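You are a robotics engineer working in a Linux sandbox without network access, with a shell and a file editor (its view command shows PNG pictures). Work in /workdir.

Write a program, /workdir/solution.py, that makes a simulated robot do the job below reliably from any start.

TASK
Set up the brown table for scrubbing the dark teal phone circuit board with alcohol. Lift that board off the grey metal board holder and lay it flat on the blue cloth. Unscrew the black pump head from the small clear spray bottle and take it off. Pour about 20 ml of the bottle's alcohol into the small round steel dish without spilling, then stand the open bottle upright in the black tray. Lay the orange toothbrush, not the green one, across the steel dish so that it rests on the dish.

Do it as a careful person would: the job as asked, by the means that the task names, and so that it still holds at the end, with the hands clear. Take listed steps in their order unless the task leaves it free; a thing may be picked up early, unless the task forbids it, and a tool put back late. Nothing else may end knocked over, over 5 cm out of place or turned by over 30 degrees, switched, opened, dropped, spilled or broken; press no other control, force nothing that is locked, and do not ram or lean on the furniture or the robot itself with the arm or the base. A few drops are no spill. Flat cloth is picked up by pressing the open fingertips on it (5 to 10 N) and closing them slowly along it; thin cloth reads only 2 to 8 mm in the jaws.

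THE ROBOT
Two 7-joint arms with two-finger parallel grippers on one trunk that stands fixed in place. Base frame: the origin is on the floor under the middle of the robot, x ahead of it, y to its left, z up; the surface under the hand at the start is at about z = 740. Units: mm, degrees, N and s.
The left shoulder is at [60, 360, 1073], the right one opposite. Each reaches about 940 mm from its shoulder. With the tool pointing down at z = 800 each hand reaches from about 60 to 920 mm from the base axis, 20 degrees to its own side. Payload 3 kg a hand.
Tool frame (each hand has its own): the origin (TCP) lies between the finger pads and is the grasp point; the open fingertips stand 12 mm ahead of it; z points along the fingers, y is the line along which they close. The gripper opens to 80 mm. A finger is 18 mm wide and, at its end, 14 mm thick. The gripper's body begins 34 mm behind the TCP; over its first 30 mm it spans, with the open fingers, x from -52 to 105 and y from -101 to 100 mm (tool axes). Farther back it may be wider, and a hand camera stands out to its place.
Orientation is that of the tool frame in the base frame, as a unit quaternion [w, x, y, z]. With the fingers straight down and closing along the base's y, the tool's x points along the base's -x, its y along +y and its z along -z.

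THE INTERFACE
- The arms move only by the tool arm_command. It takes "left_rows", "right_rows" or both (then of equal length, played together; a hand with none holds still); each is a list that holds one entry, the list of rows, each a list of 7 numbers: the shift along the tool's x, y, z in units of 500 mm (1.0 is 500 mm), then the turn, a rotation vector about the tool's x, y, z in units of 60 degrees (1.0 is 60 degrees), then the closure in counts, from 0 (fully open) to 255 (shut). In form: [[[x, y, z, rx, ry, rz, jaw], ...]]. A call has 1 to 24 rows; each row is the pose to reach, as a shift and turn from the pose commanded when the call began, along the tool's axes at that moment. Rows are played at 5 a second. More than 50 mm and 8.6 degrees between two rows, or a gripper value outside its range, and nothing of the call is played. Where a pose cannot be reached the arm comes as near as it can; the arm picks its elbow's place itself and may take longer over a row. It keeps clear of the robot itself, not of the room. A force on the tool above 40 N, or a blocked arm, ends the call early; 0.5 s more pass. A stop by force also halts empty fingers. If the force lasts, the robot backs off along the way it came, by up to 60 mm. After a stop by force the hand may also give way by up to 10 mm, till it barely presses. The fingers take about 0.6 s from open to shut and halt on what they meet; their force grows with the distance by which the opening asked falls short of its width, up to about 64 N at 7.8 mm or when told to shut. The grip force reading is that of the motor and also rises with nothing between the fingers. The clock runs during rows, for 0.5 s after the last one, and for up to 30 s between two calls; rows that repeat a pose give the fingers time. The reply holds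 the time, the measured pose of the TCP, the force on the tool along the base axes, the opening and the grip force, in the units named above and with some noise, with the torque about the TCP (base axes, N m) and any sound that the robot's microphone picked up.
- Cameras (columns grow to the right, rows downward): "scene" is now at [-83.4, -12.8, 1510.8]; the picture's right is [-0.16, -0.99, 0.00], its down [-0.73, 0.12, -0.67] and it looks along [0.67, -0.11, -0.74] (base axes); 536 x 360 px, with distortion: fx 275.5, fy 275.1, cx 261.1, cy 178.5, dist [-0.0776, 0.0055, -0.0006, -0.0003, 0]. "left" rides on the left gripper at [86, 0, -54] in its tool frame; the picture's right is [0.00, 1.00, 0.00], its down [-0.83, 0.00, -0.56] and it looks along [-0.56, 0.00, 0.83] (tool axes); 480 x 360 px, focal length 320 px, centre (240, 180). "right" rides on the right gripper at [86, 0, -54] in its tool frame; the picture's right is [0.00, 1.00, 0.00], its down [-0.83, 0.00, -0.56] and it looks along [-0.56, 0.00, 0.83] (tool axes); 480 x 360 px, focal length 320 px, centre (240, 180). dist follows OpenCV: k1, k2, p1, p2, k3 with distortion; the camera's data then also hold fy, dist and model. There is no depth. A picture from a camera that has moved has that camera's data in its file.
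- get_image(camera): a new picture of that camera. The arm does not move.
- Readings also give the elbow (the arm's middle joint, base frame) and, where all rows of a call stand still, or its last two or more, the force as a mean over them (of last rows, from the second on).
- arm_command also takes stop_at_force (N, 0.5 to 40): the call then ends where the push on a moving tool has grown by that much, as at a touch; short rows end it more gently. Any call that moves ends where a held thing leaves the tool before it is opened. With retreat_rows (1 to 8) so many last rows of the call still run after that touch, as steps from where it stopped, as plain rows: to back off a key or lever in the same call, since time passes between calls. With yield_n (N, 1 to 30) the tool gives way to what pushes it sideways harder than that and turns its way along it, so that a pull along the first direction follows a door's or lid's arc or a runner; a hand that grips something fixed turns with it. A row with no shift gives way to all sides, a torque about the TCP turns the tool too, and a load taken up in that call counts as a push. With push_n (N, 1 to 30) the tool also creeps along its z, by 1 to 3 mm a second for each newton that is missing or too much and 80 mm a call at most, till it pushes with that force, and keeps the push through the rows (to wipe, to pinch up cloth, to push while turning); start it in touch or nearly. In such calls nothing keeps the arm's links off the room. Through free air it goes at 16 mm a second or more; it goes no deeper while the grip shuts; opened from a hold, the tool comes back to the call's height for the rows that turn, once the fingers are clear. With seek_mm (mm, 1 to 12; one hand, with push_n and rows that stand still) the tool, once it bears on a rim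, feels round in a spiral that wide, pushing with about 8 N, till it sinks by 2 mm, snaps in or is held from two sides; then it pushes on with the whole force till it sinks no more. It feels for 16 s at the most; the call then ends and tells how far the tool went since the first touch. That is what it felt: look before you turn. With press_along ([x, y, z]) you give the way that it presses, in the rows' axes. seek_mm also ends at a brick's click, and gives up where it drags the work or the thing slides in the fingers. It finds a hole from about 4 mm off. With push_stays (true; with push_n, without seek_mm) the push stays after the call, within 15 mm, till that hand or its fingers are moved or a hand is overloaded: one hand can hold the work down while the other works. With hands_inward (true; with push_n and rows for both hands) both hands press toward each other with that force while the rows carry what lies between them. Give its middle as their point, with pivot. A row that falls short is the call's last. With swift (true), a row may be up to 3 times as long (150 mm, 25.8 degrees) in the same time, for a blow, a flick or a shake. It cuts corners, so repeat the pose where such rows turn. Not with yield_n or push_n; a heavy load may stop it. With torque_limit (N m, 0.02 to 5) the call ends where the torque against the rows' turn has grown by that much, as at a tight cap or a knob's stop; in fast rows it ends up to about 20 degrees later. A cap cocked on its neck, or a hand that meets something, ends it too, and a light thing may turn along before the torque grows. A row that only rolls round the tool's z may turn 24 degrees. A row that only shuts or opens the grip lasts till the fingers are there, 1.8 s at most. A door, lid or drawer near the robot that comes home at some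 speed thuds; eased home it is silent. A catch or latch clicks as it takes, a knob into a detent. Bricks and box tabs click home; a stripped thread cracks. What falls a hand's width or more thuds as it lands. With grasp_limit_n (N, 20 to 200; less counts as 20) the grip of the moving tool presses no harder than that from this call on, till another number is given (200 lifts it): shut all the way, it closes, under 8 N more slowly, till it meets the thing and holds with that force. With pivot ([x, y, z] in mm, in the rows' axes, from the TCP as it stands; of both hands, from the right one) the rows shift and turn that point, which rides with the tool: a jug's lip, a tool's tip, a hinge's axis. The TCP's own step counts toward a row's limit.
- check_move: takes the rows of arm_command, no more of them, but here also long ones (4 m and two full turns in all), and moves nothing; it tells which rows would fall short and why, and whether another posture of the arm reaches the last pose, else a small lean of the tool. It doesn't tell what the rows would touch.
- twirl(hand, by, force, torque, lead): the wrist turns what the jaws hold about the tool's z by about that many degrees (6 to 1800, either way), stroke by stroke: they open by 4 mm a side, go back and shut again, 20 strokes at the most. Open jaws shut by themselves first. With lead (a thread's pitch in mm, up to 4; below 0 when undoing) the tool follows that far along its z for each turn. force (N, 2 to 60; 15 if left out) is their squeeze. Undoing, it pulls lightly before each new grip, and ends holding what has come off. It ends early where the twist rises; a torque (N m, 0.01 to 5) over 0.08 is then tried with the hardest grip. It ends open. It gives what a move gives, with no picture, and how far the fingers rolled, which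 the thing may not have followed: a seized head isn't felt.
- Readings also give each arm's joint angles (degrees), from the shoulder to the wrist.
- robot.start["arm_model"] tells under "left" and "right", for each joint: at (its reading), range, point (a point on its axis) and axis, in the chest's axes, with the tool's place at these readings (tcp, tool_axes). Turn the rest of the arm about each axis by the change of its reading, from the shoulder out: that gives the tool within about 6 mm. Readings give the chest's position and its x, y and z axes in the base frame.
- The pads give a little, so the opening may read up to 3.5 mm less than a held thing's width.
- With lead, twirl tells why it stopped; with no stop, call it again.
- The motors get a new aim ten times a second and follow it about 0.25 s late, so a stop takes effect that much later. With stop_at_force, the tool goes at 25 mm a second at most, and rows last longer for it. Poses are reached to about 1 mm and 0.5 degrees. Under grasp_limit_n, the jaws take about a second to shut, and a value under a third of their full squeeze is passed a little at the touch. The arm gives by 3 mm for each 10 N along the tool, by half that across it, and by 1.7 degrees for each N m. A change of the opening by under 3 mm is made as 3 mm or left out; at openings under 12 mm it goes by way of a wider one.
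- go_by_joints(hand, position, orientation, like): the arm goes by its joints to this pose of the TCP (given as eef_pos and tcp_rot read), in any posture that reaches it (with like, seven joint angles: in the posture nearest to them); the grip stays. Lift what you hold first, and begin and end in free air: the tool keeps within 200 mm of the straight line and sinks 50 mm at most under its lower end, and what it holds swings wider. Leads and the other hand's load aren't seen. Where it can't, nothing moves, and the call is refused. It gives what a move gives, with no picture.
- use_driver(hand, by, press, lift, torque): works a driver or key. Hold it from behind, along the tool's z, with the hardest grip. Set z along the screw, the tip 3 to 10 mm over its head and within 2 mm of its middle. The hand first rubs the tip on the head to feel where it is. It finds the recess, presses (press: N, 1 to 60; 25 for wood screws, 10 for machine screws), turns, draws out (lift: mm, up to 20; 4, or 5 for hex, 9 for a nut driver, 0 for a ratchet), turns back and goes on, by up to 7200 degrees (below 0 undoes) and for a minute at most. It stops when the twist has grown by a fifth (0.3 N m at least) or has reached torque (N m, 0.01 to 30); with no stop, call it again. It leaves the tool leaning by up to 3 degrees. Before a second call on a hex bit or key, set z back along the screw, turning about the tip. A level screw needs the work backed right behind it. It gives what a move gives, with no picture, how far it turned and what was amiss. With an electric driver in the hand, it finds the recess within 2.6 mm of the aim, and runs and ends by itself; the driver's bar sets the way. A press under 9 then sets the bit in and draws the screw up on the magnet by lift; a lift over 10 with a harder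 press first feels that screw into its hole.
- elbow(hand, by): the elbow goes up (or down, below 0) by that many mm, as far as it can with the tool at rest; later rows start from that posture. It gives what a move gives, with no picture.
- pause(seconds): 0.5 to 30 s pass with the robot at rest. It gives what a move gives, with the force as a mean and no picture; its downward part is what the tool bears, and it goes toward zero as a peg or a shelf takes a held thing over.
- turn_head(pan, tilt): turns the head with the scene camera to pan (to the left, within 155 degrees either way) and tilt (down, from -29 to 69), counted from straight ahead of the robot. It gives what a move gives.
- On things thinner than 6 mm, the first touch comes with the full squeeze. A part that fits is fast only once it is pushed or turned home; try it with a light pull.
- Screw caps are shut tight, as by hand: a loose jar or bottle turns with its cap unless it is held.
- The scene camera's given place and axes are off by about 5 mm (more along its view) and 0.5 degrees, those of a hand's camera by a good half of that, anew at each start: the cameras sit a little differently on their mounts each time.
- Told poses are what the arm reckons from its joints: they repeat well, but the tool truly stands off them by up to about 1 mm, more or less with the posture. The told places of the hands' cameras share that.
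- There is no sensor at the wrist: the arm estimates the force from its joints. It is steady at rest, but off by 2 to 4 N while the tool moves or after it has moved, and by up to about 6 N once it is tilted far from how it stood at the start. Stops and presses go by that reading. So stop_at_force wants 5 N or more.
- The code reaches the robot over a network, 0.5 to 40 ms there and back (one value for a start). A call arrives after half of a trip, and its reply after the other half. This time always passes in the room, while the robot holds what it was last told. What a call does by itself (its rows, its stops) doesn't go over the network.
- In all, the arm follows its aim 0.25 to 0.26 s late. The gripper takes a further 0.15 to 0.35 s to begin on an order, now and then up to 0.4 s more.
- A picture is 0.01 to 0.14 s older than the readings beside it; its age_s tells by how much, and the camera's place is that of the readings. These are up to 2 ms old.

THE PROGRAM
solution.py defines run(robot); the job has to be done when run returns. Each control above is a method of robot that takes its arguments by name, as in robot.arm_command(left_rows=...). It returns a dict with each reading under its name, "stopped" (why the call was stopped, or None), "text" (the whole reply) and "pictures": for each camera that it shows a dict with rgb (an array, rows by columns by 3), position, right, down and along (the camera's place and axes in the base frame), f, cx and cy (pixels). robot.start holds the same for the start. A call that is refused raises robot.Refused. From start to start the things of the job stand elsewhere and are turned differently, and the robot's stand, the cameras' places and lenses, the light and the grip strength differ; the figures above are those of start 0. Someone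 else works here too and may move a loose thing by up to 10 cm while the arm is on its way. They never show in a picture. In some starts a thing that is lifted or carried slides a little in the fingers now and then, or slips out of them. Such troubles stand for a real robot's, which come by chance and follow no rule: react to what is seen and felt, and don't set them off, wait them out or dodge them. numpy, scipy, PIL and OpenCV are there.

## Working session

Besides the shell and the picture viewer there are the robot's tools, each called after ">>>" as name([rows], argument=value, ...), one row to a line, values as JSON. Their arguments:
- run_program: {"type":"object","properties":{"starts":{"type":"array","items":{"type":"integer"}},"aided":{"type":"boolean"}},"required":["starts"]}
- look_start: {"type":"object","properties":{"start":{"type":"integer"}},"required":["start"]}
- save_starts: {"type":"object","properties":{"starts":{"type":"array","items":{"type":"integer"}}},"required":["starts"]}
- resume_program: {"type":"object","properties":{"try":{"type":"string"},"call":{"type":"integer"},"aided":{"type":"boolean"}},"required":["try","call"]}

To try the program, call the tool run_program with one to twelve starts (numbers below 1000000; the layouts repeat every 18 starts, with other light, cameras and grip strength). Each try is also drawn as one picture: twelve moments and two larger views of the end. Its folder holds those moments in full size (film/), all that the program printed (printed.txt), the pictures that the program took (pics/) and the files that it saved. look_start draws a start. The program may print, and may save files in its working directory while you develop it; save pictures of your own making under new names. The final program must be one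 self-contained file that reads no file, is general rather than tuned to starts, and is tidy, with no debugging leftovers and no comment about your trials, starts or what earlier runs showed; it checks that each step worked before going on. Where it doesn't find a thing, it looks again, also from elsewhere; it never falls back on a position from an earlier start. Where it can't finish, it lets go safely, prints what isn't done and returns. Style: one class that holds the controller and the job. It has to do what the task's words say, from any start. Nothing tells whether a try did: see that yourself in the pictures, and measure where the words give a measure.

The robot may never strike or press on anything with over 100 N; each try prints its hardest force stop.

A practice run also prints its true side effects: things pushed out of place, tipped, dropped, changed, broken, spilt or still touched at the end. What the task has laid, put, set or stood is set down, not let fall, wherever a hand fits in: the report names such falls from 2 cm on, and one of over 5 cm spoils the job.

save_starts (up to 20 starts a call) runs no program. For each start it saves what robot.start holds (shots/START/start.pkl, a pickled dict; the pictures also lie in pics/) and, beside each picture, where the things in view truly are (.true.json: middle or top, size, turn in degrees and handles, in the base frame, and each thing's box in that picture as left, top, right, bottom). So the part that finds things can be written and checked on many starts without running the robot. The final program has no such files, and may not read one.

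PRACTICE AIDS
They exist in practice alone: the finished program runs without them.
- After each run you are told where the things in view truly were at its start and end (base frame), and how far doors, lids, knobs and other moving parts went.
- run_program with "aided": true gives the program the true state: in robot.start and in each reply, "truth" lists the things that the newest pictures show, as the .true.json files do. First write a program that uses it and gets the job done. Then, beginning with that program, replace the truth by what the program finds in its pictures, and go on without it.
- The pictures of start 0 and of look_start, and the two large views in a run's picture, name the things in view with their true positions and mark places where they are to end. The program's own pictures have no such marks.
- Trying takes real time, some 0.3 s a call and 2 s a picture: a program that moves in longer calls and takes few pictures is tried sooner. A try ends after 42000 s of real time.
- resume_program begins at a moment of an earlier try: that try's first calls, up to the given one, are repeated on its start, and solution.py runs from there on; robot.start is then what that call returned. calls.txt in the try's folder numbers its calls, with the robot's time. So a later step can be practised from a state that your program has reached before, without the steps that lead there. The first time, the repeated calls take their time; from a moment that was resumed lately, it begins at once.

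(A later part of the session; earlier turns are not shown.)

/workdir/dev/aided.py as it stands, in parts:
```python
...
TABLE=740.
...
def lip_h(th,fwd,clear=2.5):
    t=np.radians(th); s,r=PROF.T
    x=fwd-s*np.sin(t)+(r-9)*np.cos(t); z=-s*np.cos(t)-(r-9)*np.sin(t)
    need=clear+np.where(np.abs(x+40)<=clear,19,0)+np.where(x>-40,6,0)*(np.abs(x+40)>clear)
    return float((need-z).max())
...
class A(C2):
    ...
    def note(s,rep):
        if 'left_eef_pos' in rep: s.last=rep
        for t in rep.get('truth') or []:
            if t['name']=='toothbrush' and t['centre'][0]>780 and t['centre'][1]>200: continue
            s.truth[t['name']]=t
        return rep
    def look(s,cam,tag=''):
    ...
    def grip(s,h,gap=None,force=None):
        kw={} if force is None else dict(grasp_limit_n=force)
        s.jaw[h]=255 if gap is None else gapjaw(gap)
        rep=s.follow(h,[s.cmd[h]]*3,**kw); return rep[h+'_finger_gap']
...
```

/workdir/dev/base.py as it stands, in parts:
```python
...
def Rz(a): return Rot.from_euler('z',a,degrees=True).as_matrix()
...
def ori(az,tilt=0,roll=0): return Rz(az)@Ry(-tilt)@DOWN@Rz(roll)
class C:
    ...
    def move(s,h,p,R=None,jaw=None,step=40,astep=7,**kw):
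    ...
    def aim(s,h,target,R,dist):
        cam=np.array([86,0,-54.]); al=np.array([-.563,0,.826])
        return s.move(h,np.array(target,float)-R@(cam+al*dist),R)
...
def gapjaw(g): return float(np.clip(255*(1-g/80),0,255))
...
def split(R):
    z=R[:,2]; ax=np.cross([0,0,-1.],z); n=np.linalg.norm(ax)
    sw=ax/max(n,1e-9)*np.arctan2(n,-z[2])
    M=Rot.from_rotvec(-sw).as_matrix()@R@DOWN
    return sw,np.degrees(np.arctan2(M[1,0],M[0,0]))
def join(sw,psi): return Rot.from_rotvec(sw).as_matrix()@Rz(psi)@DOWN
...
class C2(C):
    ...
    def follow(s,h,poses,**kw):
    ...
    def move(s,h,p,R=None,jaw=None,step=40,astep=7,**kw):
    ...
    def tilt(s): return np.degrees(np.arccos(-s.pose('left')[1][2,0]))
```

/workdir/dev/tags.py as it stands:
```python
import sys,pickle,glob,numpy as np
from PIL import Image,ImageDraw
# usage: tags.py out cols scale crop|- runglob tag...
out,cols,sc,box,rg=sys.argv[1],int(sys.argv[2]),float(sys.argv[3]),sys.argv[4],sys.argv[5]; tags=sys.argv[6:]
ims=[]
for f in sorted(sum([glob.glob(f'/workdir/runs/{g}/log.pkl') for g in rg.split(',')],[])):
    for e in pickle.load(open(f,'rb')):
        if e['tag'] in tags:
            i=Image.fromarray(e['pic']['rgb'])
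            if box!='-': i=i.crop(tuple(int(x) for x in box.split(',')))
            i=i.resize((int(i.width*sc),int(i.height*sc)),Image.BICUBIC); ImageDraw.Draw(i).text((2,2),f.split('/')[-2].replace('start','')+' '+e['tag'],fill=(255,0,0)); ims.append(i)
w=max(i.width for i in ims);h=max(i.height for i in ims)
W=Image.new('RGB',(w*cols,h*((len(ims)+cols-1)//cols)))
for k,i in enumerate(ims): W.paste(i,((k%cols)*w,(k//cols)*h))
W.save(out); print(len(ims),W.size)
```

View /workdir/pics/m1.png

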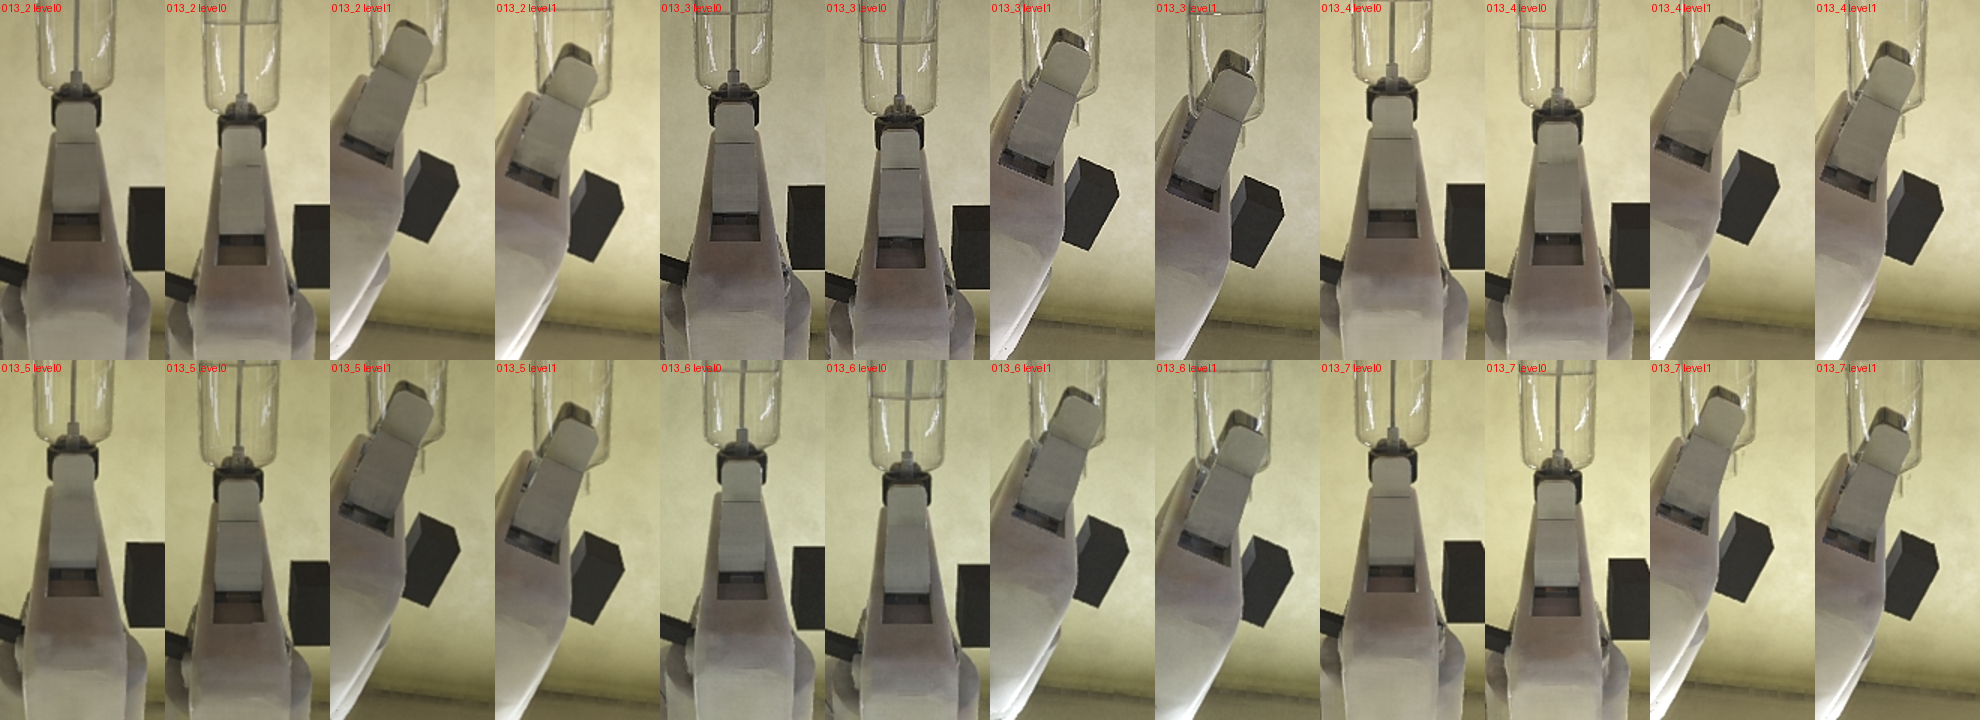

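View /workdir/pics/m2.png

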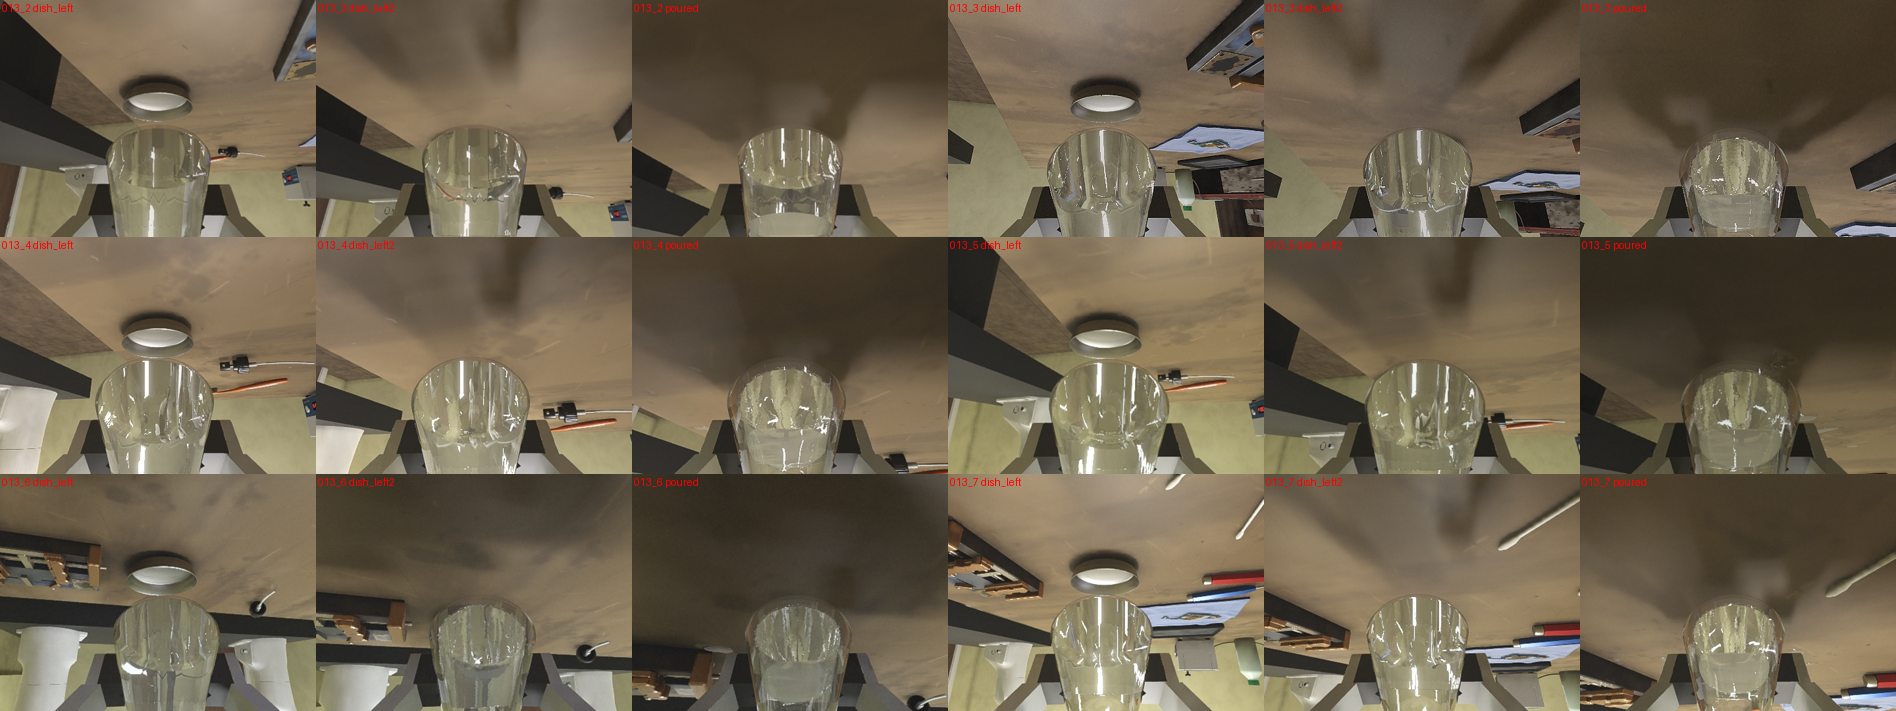

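```bash
cd /workdir; python3 dev/tags.py pics/m1.png 12 1.5 190,0,300,150 '013_start*' level0 level1; python3 dev/tags.py pics/m2.png 3 1.3 - '013_start*' brush_done; python3 - <<'E'
import pickle
for k in range(18):
    s=pickle.load(open(f'/workdir/shots/{k}/start.pkl','rb'))
    print(k,[(c,round(p['f'],1),p['cx'],p['cy'],p.get('dist')) for c,p in s['pictures'].items() if c!='scene'], end='; ')
print(s['pictures']['left'].keys())
E
```

```text
24 (1980, 450)
6 (1872, 936)
0 [('right', 320.5, 240.0, 180.0, None), ('left', 320.5, 240.0, 180.0, None)]; 1 [('right', 320.5, 240.0, 180.0, None), ('left', 320.5, 240.0, 180.0, None)]; 2 [('right', 320.5, 240.0, 180.0, None), ('left', 320.5, 240.0, 180.0, None)]; 3 [('right', 320.5, 240.0, 180.0, None), ('left', 320.5, 240.0, 180.0, None)]; 4 [('right', 320.5, 240.0, 180.0, None), ('left', 320.5, 240.0, 180.0, None)]; 5 [('right', 320.5, 240.0, 180.0, None), ('left', 320.5, 240.0, 180.0, None)]; 6 [('right', 320.5, 240.0, 180.0, None), ('left', 320.5, 240.0, 180.0, None)]; 7 [('right', 320.5, 240.0, 180.0, None), ('left', 320.5, 240.0, 180.0, None)]; 8 [('right', 320.5, 240.0, 180.0, None), ('left', 320.5, 240.0, 180.0, None)]; 9 [('right', 320.5, 240.0, 180.0, None), ('left', 320.5, 240.0, 180.0, None)]; 10 [('right', 320.5, 240.0, 180.0, None), ('left', 320.5, 240.0, 180.0, None)]; 11 [('right', 320.5, 240.0, 180.0, None), ('left', 320.5, 240.0, 180.0, None)]; 12 [('right', 320.5, 240.0, 180.0, None), ('left', 320.5, 240.0, 180.0, None)]; 13 [('right', 320.5, 240.0, 180.0, None), ('left', 320.5, 240.0, 180.0, None)]; 14 [('right', 320.5, 240.0, 180.0, None), ('left', 320.5, 240.0, 180.0, None)]; 15 [('right', 320.5, 240.0, 180.0, None), ('left', 320.5, 240.0, 180.0, None)]; 16 [('right', 320.5, 240.0, 180.0, None), ('left',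 320.5, 240.0, 180.0, None)]; 17 [('right', 320.5, 240.0, 180.0, None), ('left', 320.5, 240.0, 180.0, None)]; dict_keys(['position', 'right', 'down', 'along', 'f', 'cx', 'cy', 'age_s', 'rgb'])
```

View /workdir/pics/m1.png

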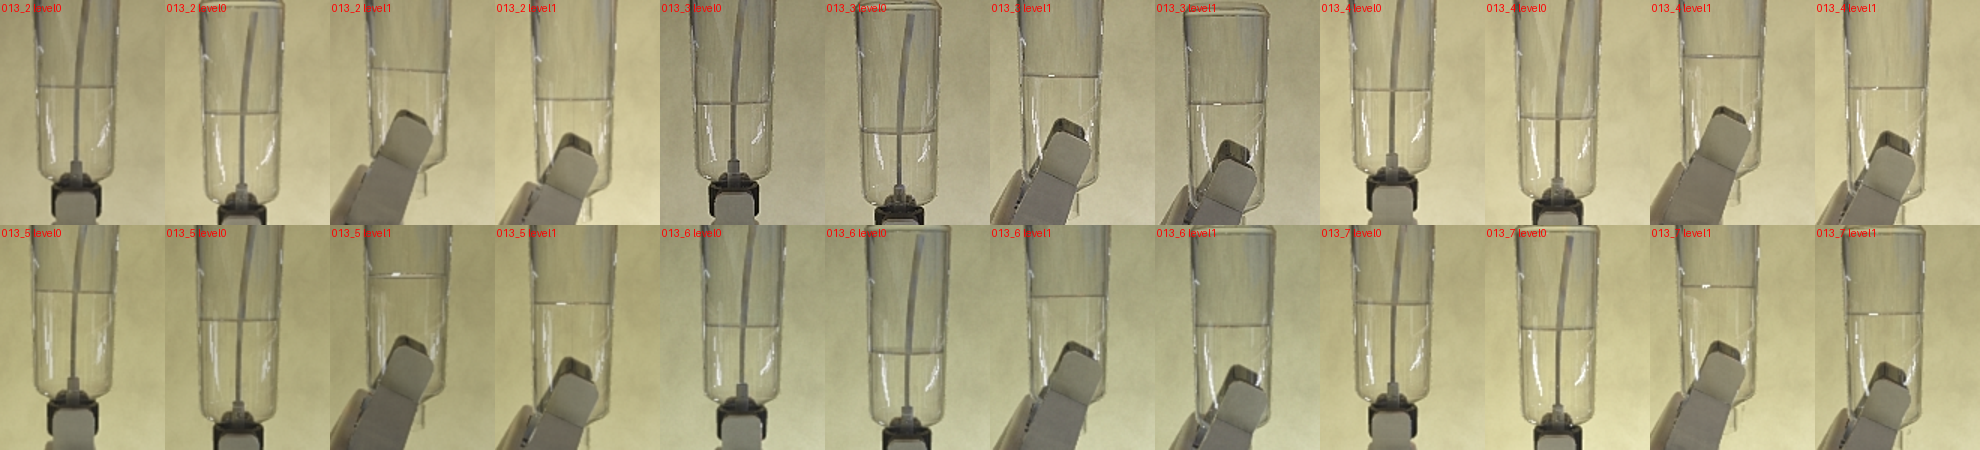

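View /workdir/pics/m2.png

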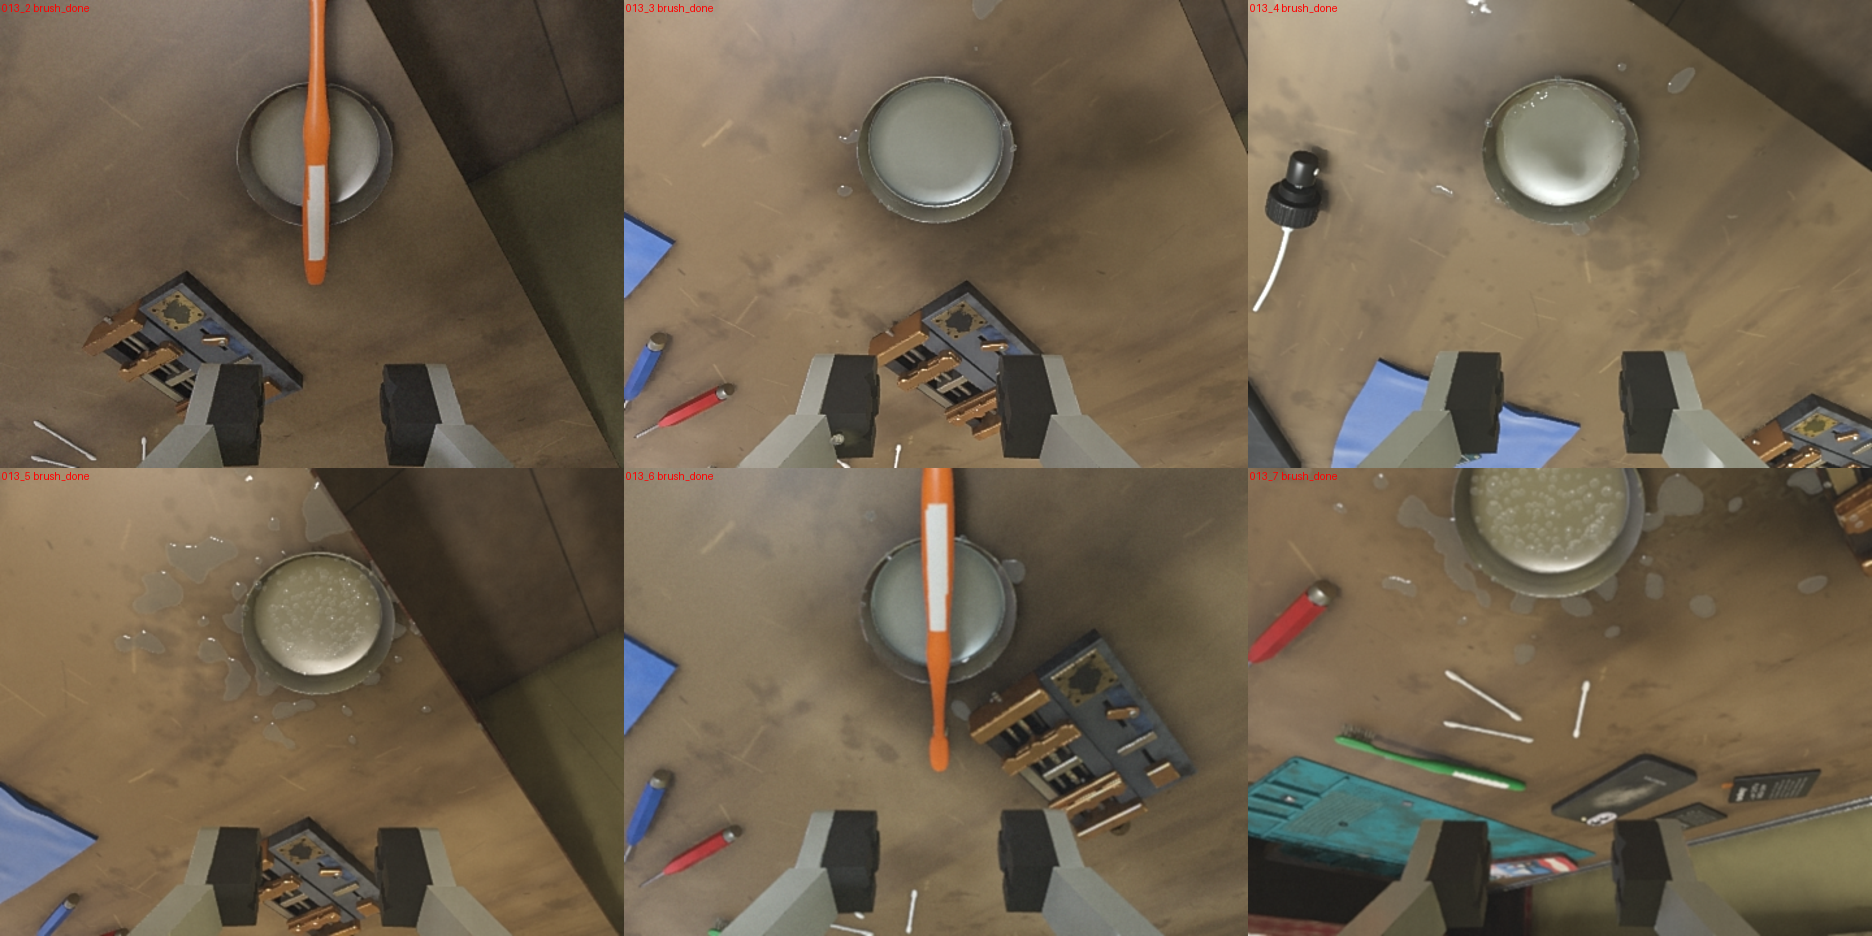

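```bash
cd /workdir; cat > dev/lev.py <<'E'
import numpy as np, cv2, pickle, glob, sys
from scipy.ndimage import gaussian_filter1d
def proj(pic,P):
    d=np.asarray(P,float)-pic['position']; z=d@np.array(pic['along'])
    return np.stack([pic['cx']+pic['f']*(d@np.array(pic['right']))/z,pic['cy']+pic['f']*(d@np.array(pic['down']))/z],-1)
def sample(pic,P,img=None):
    uv=(proj(pic,P)-.5).astype(np.float32)
    return cv2.remap(pic['rgb'].astype(np.float32) if img is None else img,uv[...,0],uv[...,1],cv2.INTER_CUBIC,borderMode=cv2.BORDER_REPLICATE)
def level(pic,foot,lo=15,hi=72):
    d=foot-pic['position']; side=np.cross(d,[0,0,1.]); side/=np.linalg.norm(side)
    h=np.arange(lo-5,hi+5,.25); u=np.arange(-14,14.1,.5)
    P=foot+h[:,None,None]*np.array([0,0,1.])+u[None,:,None]*side
    g=np.log(sample(pic,P).mean(-1)+5)
    r=gaussian_filter1d(g,10,axis=0)-gaussian_filter1d(g,2,axis=0)
    sc=np.percentile(r,30,axis=1); sc[(h<lo)|(h>hi)]=0
    i=sc.argmax(); sc2=sc[np.abs(h-h[i])>3].max()
    return h[i],sc[i],sc2
if __name__=='__main__':
    for f in sorted(glob.glob(f'/workdir/runs/{sys.argv[1]}/log.pkl')):
        out=[]
        for e in pickle.load(open(f,'rb')):
            if e['tag'] in('level0','level1'):
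                foot=np.array(e['truth']['small spray bottle']['centre'])-[0,0,52]
                h,a,b=level(e['pic'],foot,hi=72 if e['tag']=='level0' else 58)
                out.append(f"{e['tag'][-1]}: {h:.1f} ({a:.2f}/{b:.2f}) cam{e['pic']['position'][2]-foot[2]:.0f}")
        print(f.split('/')[-2],' | '.join(out))
E
python3 dev/lev.py '013_*'; grep -n "" runs/013_start5/calls.txt | sed -n 72,92p | cut -c1-160
```

```text
013_start2 0: 48.8 (0.11/0.00) cam44 | 0: 50.2 (0.12/0.00) cam33 | 1: 47.8 (0.06/0.00) cam51 | 1: 49.8 (0.12/0.00) cam39
013_start3 0: 58.0 (0.13/0.00) cam45 | 0: 59.0 (0.14/0.00) cam32 | 1: 43.0 (0.14/0.00) cam40 | 1: 43.0 (0.12/0.00) cam27
013_start4 0: 51.0 (0.11/0.00) cam44 | 0: 52.0 (0.12/0.00) cam32 | 1: 37.8 (0.11/0.00) cam45 | 1: 38.5 (0.11/0.00) cam32
013_start5 0: 42.5 (0.08/0.00) cam45 | 0: 43.2 (0.11/0.00) cam33 | 1: 36.5 (0.05/0.00) cam45 | 1: 36.5 (0.06/0.00) cam34
013_start6 0: 55.8 (0.10/0.00) cam45 | 0: 56.8 (0.12/0.00) cam33 | 1: 42.2 (0.10/0.00) cam44 | 1: 42.8 (0.11/0.00) cam31
013_start7 0: 46.8 (0.10/0.00) cam44 | 0: 47.2 (0.12/0.00) cam33 | 1: 39.2 (0.09/0.00) cam44 | 1: 39.8 (0.07/0.00) cam32
72:72 137.0 s arm_command
73:73 137.0 s get_image
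74:74 138.3 s arm_command
75:75 140.1 s arm_command
76:76 141.6 s arm_command
77:77 143.3 s arm_command
78:78 143.3 s get_image
79:79 144.9 s arm_command
80:80 146.4 s arm_command
81:81 148.3 s arm_command
82:82 149.9 s go_by_joints
83:83 149.9 s get_image
84:84 153.2 s arm_command
85:85 156.5 s arm_command
86:86 156.5 s get_image
87:87 157.8 s arm_command
88:88 157.8 s get_image
89:89 157.8 s get_image
90:90 159.3 s arm_command
91:91 161.2 s arm_command
92:92 162.3 s arm_command
```

```bash
cd /workdir; for k in 3 4 5 6 7; do t=$(grep prepour runs/013_start$k/printed.txt | sed 's/\[\([0-9.]*\)\].*/\1/'); echo $k $(grep " $t s get_image" runs/013_start$k/calls.txt); done
cat > dev/px.py <<'E'
exec(open('/workdir/dev/aided.py').read())
exec(open('/workdir/dev/lev.py').read().split("if __name__")[0])
DISH={3:((489,145),-75,58.5),4:((486,-112),-105,51.5),5:((400,93),-105,43),6:((516,164),-165,56.2),7:((640,247),-105,47)}
import io,contextlib
class P(A):
    def __init__(s,robot,k):
        if 'left_eef_pos' not in robot.start: robot.start=robot.pause(seconds=.5)
        super().__init__(robot); s.jaw['left']=255; s.jaw['right']=gapjaw(50)
        s.S=np.array([560,-30,885.]); s.RL=ori(-100,90); s.D=np.array([*DISH[k][0],TABLE]); s.az=DISH[k][1]; s.L0=DISH[k][2]
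    def pp(s,th,h=None,fwd=-28,clear=2.5):
        R=ori(s.az,90-th); lip=s.D+Rz(s.az)[:,0]*fwd+[0,0,lip_h(th,fwd,clear) if h is None else h]
        return lip-R@np.array([-66,0,9.]),R
    def begin(s,fwd=-28):
        s.move('left',s.S,ori(-100,45),astep=4)
        s.move('left',*s.pp(55,150,-60),step=20,astep=4); s.move('left',*s.pp(60,90,-40),step=15,astep=4)
        s.move('left',*s.pp(70,fwd=fwd),astep=2,step=10)
    def end(s):
        s.note(s.r.pause(seconds=2))
        s.move('left',*s.pp(50,130),step=15,astep=4)
        s.move('left',s.S,ori(-100,45),step=20,astep=4); s.move('left',s.S,s.RL,astep=4)
        S=s.S; RN=ori(-10,25); N=S+[0,0,38]
        s.jaw['right']=gapjaw(55)
        s.move('right',N-RN[:,2]*70+[0,0,30],RN); s.move('right',N,RN,step=10); s.grip('right',force=40)
        s.grip('left',80); s.move('left',S-s.RL[:,2]*60,step=15); s.move('left',S-s.RL[:,2]*165)
        s.move('left',s.S-s.RL[:,2]*165+[0,0,50],ori(-100,70)); s.note(s.r.pause(seconds=2)); pic=s.look('left','level1')
        foot=np.array(s.truth['small spray bottle']['centre'])-[0,0,52]
        s.L1=level(pic,foot,8,58)
        s.move('right',[560,-300,950]); s.move('left',[560,250,1000],ori(-90,30))
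        s.aim('left',s.D,ori(-60,25),260); s.look('left','after')
def experiment(robot,k,fn):
    buf=io.StringIO()
    with contextlib.redirect_stdout(buf):
        s=P(robot,k)
        try: fn(s); s.end()
        finally: pickle.dump(s.log,open('log.pkl','wb'))
    print('\n'.join(l[:150] for l in buf.getvalue().splitlines() if l.startswith(('SHORT','#'))))
    print('level',s.L0,'->',np.round(s.L1,2),'drop',s.L0-s.L1[0])
E
cat > solution.py <<'E'
exec(open('/workdir/dev/px.py').read())
def fn(s):
    s.D=s.D+[20,-130,0]
    s.begin()
    s.follow('left',[s.pp(t,40) for t in [74,78,82,86,90,94,98]+[98]*8+[90,82,74]])
def run(robot): experiment(robot,3,fn)
E
```

```text
3 83 145.4 s get_image
4 83 146.5 s get_image
5 83 149.9 s get_image
6 83 151.3 s get_image
7 83 146.0 s get_image
```

>>> resume_program(try="013_start3", call=83, aided=true)

```text
start 3: the program ran to its end; ended at 191 s after 22 calls; force stops 0; side effects: spilled 41 ml or g; spray bottle is still touched; something was spilt; picture: runs/014_start3/film.png
truly, at the start (base frame, mm): phone mainboard middle [602.0, 300.0, 766.0], turned -90.0 degrees; microfibre cloth middle [753.0, -2.0, 743.0], its own corners [[655.0, 91.0, 743.0], [659.0, -95.0, 743.0], [845.0, -92.0, 743.0], [841.0, 93.0, 743.0]], 100% lying open; small spray bottle middle [581.0, -50.0, 792.0], turned -90.0 degrees; steel parts dish middle [489.0, 145.0, 749.0], turned 89.0 degrees; black board tray top [949.0, -224.0, 744.0], turned 64.0 degrees; toothbrush middle [471.0, -257.0, 748.0], turned -110.0 degrees; spray button middle [581.0, -50.0, 865.0], slid to -0.0 (shut 0.0, open 4.0); spray pump head middle [581.0, -50.0, 800.0], turned -90.0 degrees; chip clamp lever middle [550.0, 283.0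, 757.0], turned to 0.0 degrees (shut 0.0, open 80.0); right holder jaw middle [602.0, 271.0, 757.0], slid to 0.0 (shut -4.0, open 16.0); circuit board holder middle [582.0, 300.0, 752.0], turned -90.0 degrees; left holder jaw middle [602.0, 329.0, 757.0], slid to 0.0 (shut -4.0, open 16.0); chip clamp slider middle [554.0, 345.0, 757.0], slid to 0.0 (shut 0.0, open 20.0); holder screw knob middle [602.0, 343.0, 751.0], turned to 0.0 degrees (shut -480.0, open 1920.0); flat precision screwdriver middle [806.0, 144.0, 746.0], turned 14.0 degrees; cross precision screwdriver middle [821.0, 190.0, 746.0], turned -6.0 degrees
truly, at the end (base frame, mm): phone mainboard middle [760.0, -5.0, 747.0], turned -28.0 degrees; microfibre cloth middle [752.0, -1.0, 743.0], its own corners [[657.0, 89.0, 743.0], [659.0, -95.0, 743.0], [841.0, -89.0, 743.0], [841.0, 94.0, 743.0]], 100% lying open; small spray bottle middle [560.0, -299.0, 928.0], turned -87.0 degrees; steel parts dish middle [486.0, 138.0, 749.0], turned 91.0 degrees; black board tray top [949.0, -224.0, 744.0], turned 64.0 degrees; toothbrush middle [471.0, -257.0, 748.0], turned -110.0 degrees; spray pump head middle [641.0, -182.0, 752.0], turned -120.0 degrees; circuit board holder middle [582.0, 300.0, 752.0], turned -90.0 degrees; spray button middle [585.0, -149.0, 752.0], slid to -0.0 (shut 0.0, open 4.0); cleaner lid middle [809.0, -490.0, 856.0], turned to -0.0 degrees (shut 0.0, open 105.0); ultrasonic cleaner middle [810.0, -490.0, 796.0], turned -90.0 degrees; cleaner start button middle [742.0, -551.0, 780.0], slid to -0.0 (shut 0.0, open 2.0); board tray middle [949.0, -224.0, 747.0], turned 64.0 degrees
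truly, parts that move: spray button slides from 0 (shut) to 4 (open) mm: -0 at the start, -0 to -0 on the way, -0 at the end; chip clamp lever turns from 0 (shut) to 80 (open) degrees: 0 at the start, 0 to 0 on the way, 0 at the end; right holder jaw slides from -4 (shut) to 16 (open) mm: 0 at the start, 0 to 0 on the way, -0 at the end; left holder jaw slides from -4 (shut) to 16 (open) mm: 0 at the start, 0 to 0 on the way, 0 at the end; chip clamp slider slides from 0 (shut) to 20 (open) mm: 0 at the start, 0 to 0 on the way, 0 at the end; holder screw knob turns from -480 (shut) to 1920 (open) degrees: 0 at the start, 0 to 0 on the way, -0 at the end; cleaner lid turns from 0 (shut) to 105 (open) degrees: -0 at the start, -0 to -0 on the way, -0 at the end; cleaner start button slides from 0 (shut) to 2 (open) mm: -0 at the start, -0 to -0 on the way, -0 at the end

level 58.5 -> [17.    0.11  0.  ] drop 41.5
```

```bash
cd /workdir; python3 dev/tags.py pics/m2.png 4 1 - '013_start5,013_start7' poured neck_far brushdish_far brush_done
```

```text
8 (1920, 720)
```

View /workdir/pics/m2.png

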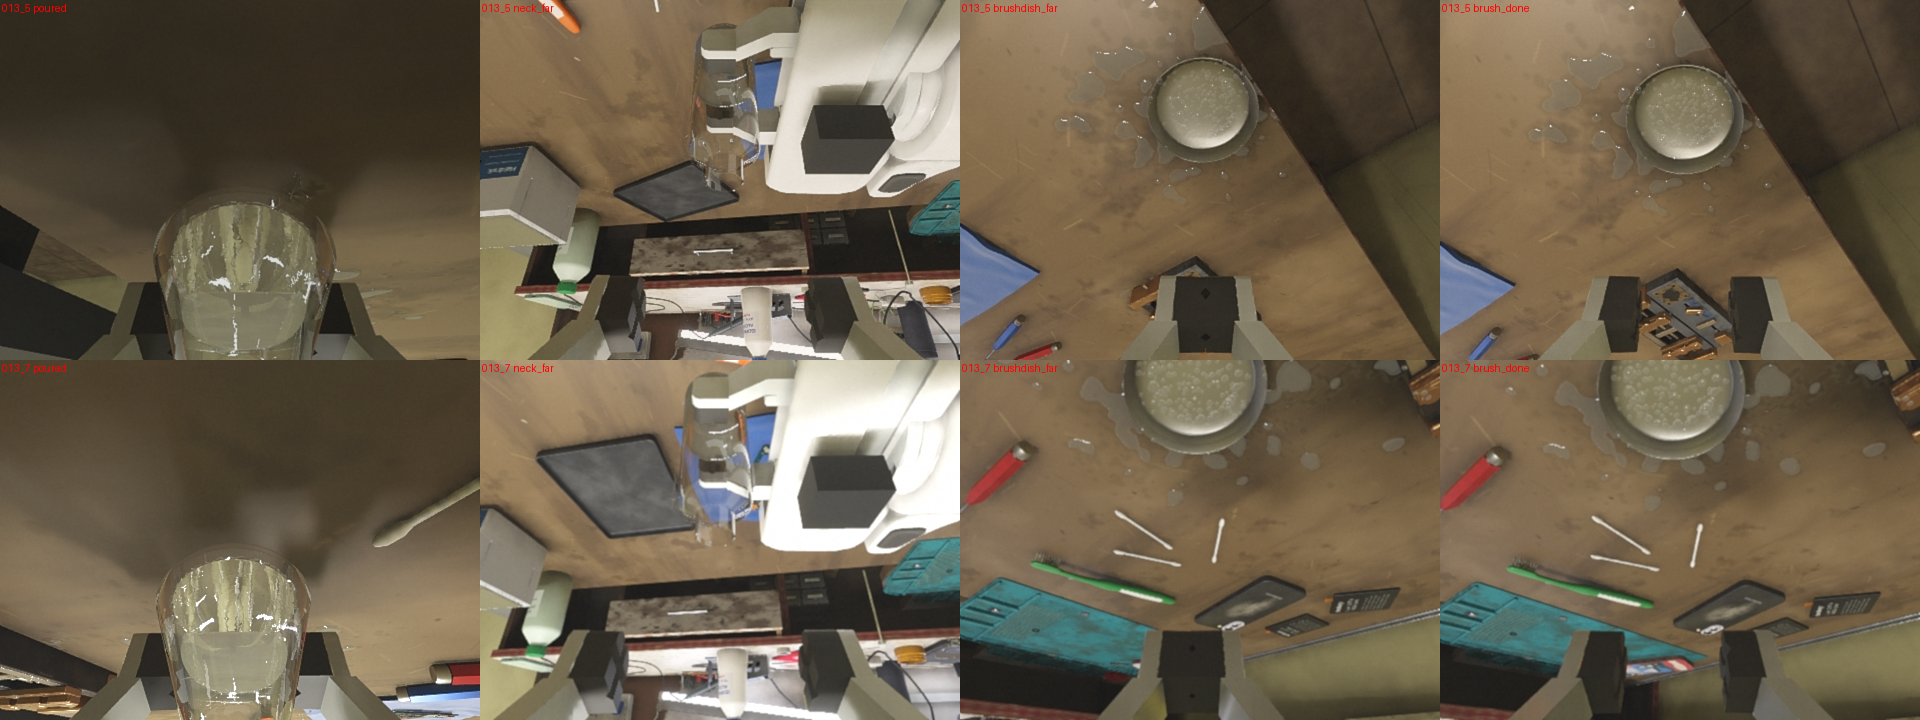

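```bash
cd /workdir; cat >> dev/px.py <<'E'
def which(robot):
    tr=robot.get_image(camera='scene')['truth']
    c=[t for t in tr if t['name']=='circuit board holder'][0]['centre']; d=[t for t in tr if t['name']=='steel parts dish']
    return min(DISH,key=lambda k:np.hypot(*np.subtract(DISH[k][0],d[0]['centre'][:2]))) if d else 7
def brisk(s,top,hold=3,fwd=-28,rate=4,clear=2.5):
    s.begin(fwd)
    up=[t for t in top-rate*np.arange(10,0,-1) if t>70]
    s.follow('left',[s.pp(t,fwd=fwd,clear=clear) for t in up+[top]*hold]); print('# top',top,round(s.tilt(),1),'hold',hold,'fwd',fwd)
    s.follow('left',[s.pp(t,fwd=fwd,clear=clear) for t in [t for t in top-6*np.arange(1,8) if t>70]+[70]])
E
cat > solution.py <<'E'
exec(open('/workdir/dev/px.py').read())
def run(robot):
    k=which(robot); top={3:91,4:93,5:97,6:92,7:95}[k]
    experiment(robot,k,lambda s:brisk(s,top))
E
```

```text
(no output)
```

>>> resume_program(try="013_start5", call=83, aided=true)

```text
start 5: the program ran to its end; ended at 195 s after 24 calls; force stops 0; side effects: spray bottle is still touched; picture: runs/015_start5/film.png
truly, at the start (base frame, mm): phone mainboard middle [571.0, 289.0, 766.0], turned -90.0 degrees; microfibre cloth middle [753.0, 48.0, 743.0], its own corners [[655.0, 141.0, 743.0], [659.0, -45.0, 743.0], [845.0, -42.0, 743.0], [841.0, 143.0, 743.0]], 100% lying open; small spray bottle middle [550.0, -61.0, 792.0], turned -90.0 degrees; steel parts dish middle [400.0, 93.0, 749.0], turned 84.0 degrees; black board tray top [933.0, -184.0, 744.0], turned -157.0 degrees; toothbrush middle [504.0, -201.0, 748.0], turned -167.0 degrees; right holder jaw middle [571.0, 260.0, 757.0], slid to 0.0 (shut -4.0, open 16.0); left holder jaw middle [571.0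, 318.0, 757.0], slid to 0.0 (shut -4.0, open 16.0); holder screw knob middle [571.0, 332.0, 751.0], turned to 0.0 degrees (shut -480.0, open 1920.0); circuit board holder middle [551.0, 289.0, 752.0], turned -90.0 degrees; spray button middle [550.0, -61.0, 865.0], slid to -0.0 (shut 0.0, open 4.0); spray pump head middle [550.0, -61.0, 800.0], turned -90.0 degrees; cleaner lid middle [809.0, -440.0, 856.0], turned to -0.0 degrees (shut 0.0, open 105.0); cross precision screwdriver middle [821.0, 240.0, 746.0], turned -6.0 degrees; flat precision screwdriver middle [806.0, 194.0, 746.0], turned 14.0 degrees; cotton swab middle [776.0, 368.0, 742.0], turned -96.0 degrees
truly, at the end (base frame, mm): phone mainboard middle [761.0, 44.0, 747.0], turned -25.0 degrees; microfibre cloth middle [752.0, 48.0, 743.0], its own corners [[656.0, 139.0, 743.0], [659.0, -45.0, 743.0], [841.0, -39.0, 743.0], [841.0, 144.0, 743.0]], 100% lying open; small spray bottle middle [561.0, -299.0, 927.0], turned -87.0 degrees; steel parts dish middle [400.0, 93.0, 749.0], turned 84.0 degrees; black board tray top [933.0, -184.0, 744.0], turned -157.0 degrees; toothbrush middle [504.0, -201.0, 748.0], turned -167.0 degrees; circuit board holder middle [551.0, 289.0, 752.0], turned -90.0 degrees; spray pump head middle [525.0, -88.0, 753.0], turned -90.0 degrees; cleaner lid middle [809.0, -440.0, 856.0], turned to -0.0 degrees (shut 0.0, open 105.0); spray button middle [460.0, -88.0, 753.0], slid to -0.0 (shut 0.0, open 4.0); cleaner start button middle [743.0, -501.0, 780.0], slid to -0.0 (shut 0.0, open 2.0); ultrasonic cleaner middle [810.0, -440.0, 796.0], turned -90.0 degrees; board tray middle [933.0, -184.0, 747.0], turned -157.0 degrees
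truly, parts that move: right holder jaw slides from -4 (shut) to 16 (open) mm: 0 at the start, 0 to 0 on the way, 0 at the end; left holder jaw slides from -4 (shut) to 16 (open) mm: 0 at the start, 0 to 0 on the way, 0 at the end; holder screw knob turns from -480 (shut) to 1920 (open) degrees: 0 at the start, 0 to 0 on the way, 0 at the end; spray button slides from 0 (shut) to 4 (open) mm: -0 at the start, -0 to -0 on the way, -0 at the end; cleaner lid turns from 0 (shut) to 105 (open) degrees: -0 at the start, -0 to -0 on the way, -0 at the end; cleaner start button slides from 0 (shut) to 2 (open) mm: -0 at the start, -0 to -0 on the way, -0 at the end; chip clamp slider slides from 0 (shut) to 20 (open) mm: 0 at the start, 0 to 0 on the way, 0 at the end
# top 97 97.0 hold 3 fwd -28
level 43 -> [19.75  0.07  0.  ] drop 23.25
```

>>> resume_program(try="013_start3", call=83, aided=true)

```text
start 3: the program ran to its end; ended at 189 s after 24 calls; force stops 0; side effects: spray bottle is still touched; picture: runs/016_start3/film.png
truly, at the start (base frame, mm): phone mainboard middle [602.0, 300.0, 766.0], turned -90.0 degrees; microfibre cloth middle [753.0, -2.0, 743.0], its own corners [[655.0, 91.0, 743.0], [659.0, -95.0, 743.0], [845.0, -92.0, 743.0], [841.0, 93.0, 743.0]], 100% lying open; small spray bottle middle [581.0, -50.0, 792.0], turned -90.0 degrees; steel parts dish middle [489.0, 145.0, 749.0], turned 89.0 degrees; black board tray top [949.0, -224.0, 744.0], turned 64.0 degrees; toothbrush middle [471.0, -257.0, 748.0], turned -110.0 degrees; spray button middle [581.0, -50.0, 865.0], slid to -0.0 (shut 0.0, open 4.0); spray pump head middle [581.0, -50.0, 800.0], turned -90.0 degrees; chip clamp lever middle [550.0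, 283.0, 757.0], turned to 0.0 degrees (shut 0.0, open 80.0); right holder jaw middle [602.0, 271.0, 757.0], slid to 0.0 (shut -4.0, open 16.0); circuit board holder middle [582.0, 300.0, 752.0], turned -90.0 degrees; left holder jaw middle [602.0, 329.0, 757.0], slid to 0.0 (shut -4.0, open 16.0); chip clamp slider middle [554.0, 345.0, 757.0], slid to 0.0 (shut 0.0, open 20.0); holder screw knob middle [602.0, 343.0, 751.0], turned to 0.0 degrees (shut -480.0, open 1920.0); flat precision screwdriver middle [806.0, 144.0, 746.0], turned 14.0 degrees; cross precision screwdriver middle [821.0, 190.0, 746.0], turned -6.0 degrees
truly, at the end (base frame, mm): phone mainboard middle [760.0, -5.0, 747.0], turned -28.0 degrees; microfibre cloth middle [752.0, -1.0, 743.0], its own corners [[657.0, 89.0, 743.0], [659.0, -95.0, 743.0], [841.0, -89.0, 743.0], [841.0, 94.0, 743.0]], 100% lying open; small spray bottle middle [560.0, -300.0, 922.0], turned -85.0 degrees; steel parts dish middle [489.0, 145.0, 749.0], turned 89.0 degrees; black board tray top [949.0, -224.0, 744.0], turned 64.0 degrees; toothbrush middle [471.0, -257.0, 748.0], turned -110.0 degrees; chip clamp lever middle [550.0, 283.0, 757.0], turned to 0.0 degrees (shut 0.0, open 80.0); circuit board holder middle [582.0, 300.0, 752.0], turned -90.0 degrees; right holder jaw middle [602.0, 271.0, 757.0], slid to -0.0 (shut -4.0, open 16.0); holder screw knob middle [602.0, 343.0, 751.0], turned to -0.0 degrees (shut -480.0, open 1920.0); spray pump head middle [641.0, -182.0, 752.0], turned -120.0 degrees; spray button middle [585.0, -149.0, 752.0], slid to -0.0 (shut 0.0, open 4.0); cleaner lid middle [809.0, -490.0, 856.0], turned to -0.0 degrees (shut 0.0, open 105.0); ultrasonic cleaner middle [810.0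, -490.0, 796.0], turned -90.0 degrees; cleaner start button middle [742.0, -551.0, 780.0], slid to -0.0 (shut 0.0, open 2.0); flat precision screwdriver middle [806.0, 144.0, 746.0], turned 14.0 degrees
truly, parts that move: spray button slides from 0 (shut) to 4 (open) mm: -0 at the start, -0 to -0 on the way, -0 at the end; chip clamp lever turns from 0 (shut) to 80 (open) degrees: 0 at the start, 0 to 0 on the way, 0 at the end; right holder jaw slides from -4 (shut) to 16 (open) mm: 0 at the start, 0 to 0 on the way, -0 at the end; left holder jaw slides from -4 (shut) to 16 (open) mm: 0 at the start, 0 to 0 on the way, 0 at the end; chip clamp slider slides from 0 (shut) to 20 (open) mm: 0 at the start, 0 to 0 on the way, 0 at the end; holder screw knob turns from -480 (shut) to 1920 (open) degrees: 0 at the start, 0 to 0 on the way, -0 at the end; cleaner lid turns from 0 (shut) to 105 (open) degrees: -0 at the start, -0 to -0 on the way, -0 at the end; cleaner start button slides from 0 (shut) to 2 (open) mm: -0 at the start, -0 to -0 on the way, -0 at the end
# top 91 90.8 hold 3 fwd -28
level 58.5 -> [3.95e+01 1.10e-01 1.00e-02] drop 19.0
```

>>> resume_program(try="013_start4", call=83, aided=true)

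```text
start 4: the program ran to its end; ended at 187 s after 24 calls; force stops 0; side effects: spray bottle is still touched; picture: runs/017_start4/film.png
truly, at the start (base frame, mm): phone mainboard middle [636.0, 250.0, 766.0], turned -90.0 degrees; microfibre cloth middle [803.0, -52.0, 743.0], its own corners [[705.0, 41.0, 743.0], [709.0, -145.0, 743.0], [895.0, -142.0, 743.0], [891.0, 43.0, 743.0]], 100% lying open; small spray bottle middle [615.0, -100.0, 792.0], turned -90.0 degrees; steel parts dish middle [486.0, -112.0, 749.0], turned 62.0 degrees; black board tray top [892.0, -281.0, 744.0], turned 29.0 degrees; toothbrush middle [607.0, -413.0, 748.0], turned -156.0 degrees; right holder jaw middle [636.0, 221.0, 757.0], slid to 0.0 (shut -4.0, open 16.0); spray button middle [615.0, -100.0, 865.0], slid to -0.0 (shut 0.0, open 4.0); left holder jaw middle [636.0, 279.0, 757.0], slid to 0.0 (shut -4.0, open 16.0); circuit board holder middle [616.0, 250.0, 752.0], turned -90.0 degrees; holder screw knob middle [636.0, 293.0, 751.0], turned to 0.0 degrees (shut -480.0, open 1920.0); spray pump head middle [615.0, -100.0, 800.0], turned -90.0 degrees; chip clamp slider middle [588.0, 295.0, 757.0], slid to 0.0 (shut 0.0, open 20.0); flat precision screwdriver middle [856.0, 94.0, 746.0], turned 14.0 degrees; cross precision screwdriver middle [871.0, 140.0, 746.0], turned -6.0 degrees; cotton swab middle [826.0, 268.0, 742.0], turned -96.0 degrees
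truly, at the end (base frame, mm): phone mainboard middle [802.0, -53.0, 747.0], turned -29.0 degrees; microfibre cloth middle [801.0, -53.0, 743.0], its own corners [[705.0, 37.0, 743.0], [708.0, -146.0, 743.0], [891.0, -139.0, 743.0], [889.0, 43.0, 743.0]], 100% lying open; small spray bottle middle [560.0, -300.0, 927.0], turned -87.0 degrees; steel parts dish middle [486.0, -112.0, 749.0], turned 62.0 degrees; black board tray top [892.0, -281.0, 744.0], turned 29.0 degrees; toothbrush middle [607.0, -413.0, 748.0], turned -156.0 degrees; spray button middle [562.0, -227.0, 753.0], slid to -0.0 (shut 0.0, open 4.0); spray pump head middle [626.0, -226.0, 753.0], turned -90.0 degrees; right holder jaw middle [636.0, 221.0, 757.0], slid to -0.0 (shut -4.0, open 16.0); circuit board holder middle [616.0, 250.0, 752.0], turned -90.0 degrees; chip clamp slider middle [588.0, 295.0, 757.0], slid to 0.0 (shut 0.0, open 20.0); left holder jaw middle [636.0, 279.0, 757.0], slid to -0.0 (shut -4.0, open 16.0); holder screw knob middle [636.0, 293.0, 751.0], turned to -0.0 degrees (shut -480.0, open 1920.0); board tray middle [892.0, -281.0, 747.0], turned 29.0 degrees; cleaner lid middle [859.0, -540.0, 856.0], turned to -0.0 degrees (shut 0.0, open 105.0); ultrasonic cleaner middle [860.0, -540.0, 796.0], turned -90.0 degrees
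truly, parts that move: right holder jaw slides from -4 (shut) to 16 (open) mm: 0 at the start, 0 to 0 on the way, -0 at the end; spray button slides from 0 (shut) to 4 (open) mm: -0 at the start, -0 to -0 on the way, -0 at the end; left holder jaw slides from -4 (shut) to 16 (open) mm: 0 at the start, 0 to 0 on the way, -0 at the end; holder screw knob turns from -480 (shut) to 1920 (open) degrees: 0 at the start, 0 to 0 on the way, -0 at the end; chip clamp slider slides from 0 (shut) to 20 (open) mm: 0 at the start, 0 to 0 on the way, 0 at the end; cleaner lid turns from 0 (shut) to 105 (open) degrees: -0 at the start, -0 to -0 on the way, -0 at the end; cleaner start button slides from 0 (shut) to 2 (open) mm: -0 at the start, -0 to -0 on the way, -0 at the end
# top 93 92.9 hold 3 fwd -28
level 51.5 -> [30.5   0.11  0.  ] drop 21.0
```

```bash
cd /workdir; python3 dev/tags.py pics/m2.png 4 1 - '015*,016*,017*' after level1
```

```text
6 (1920, 720)
```

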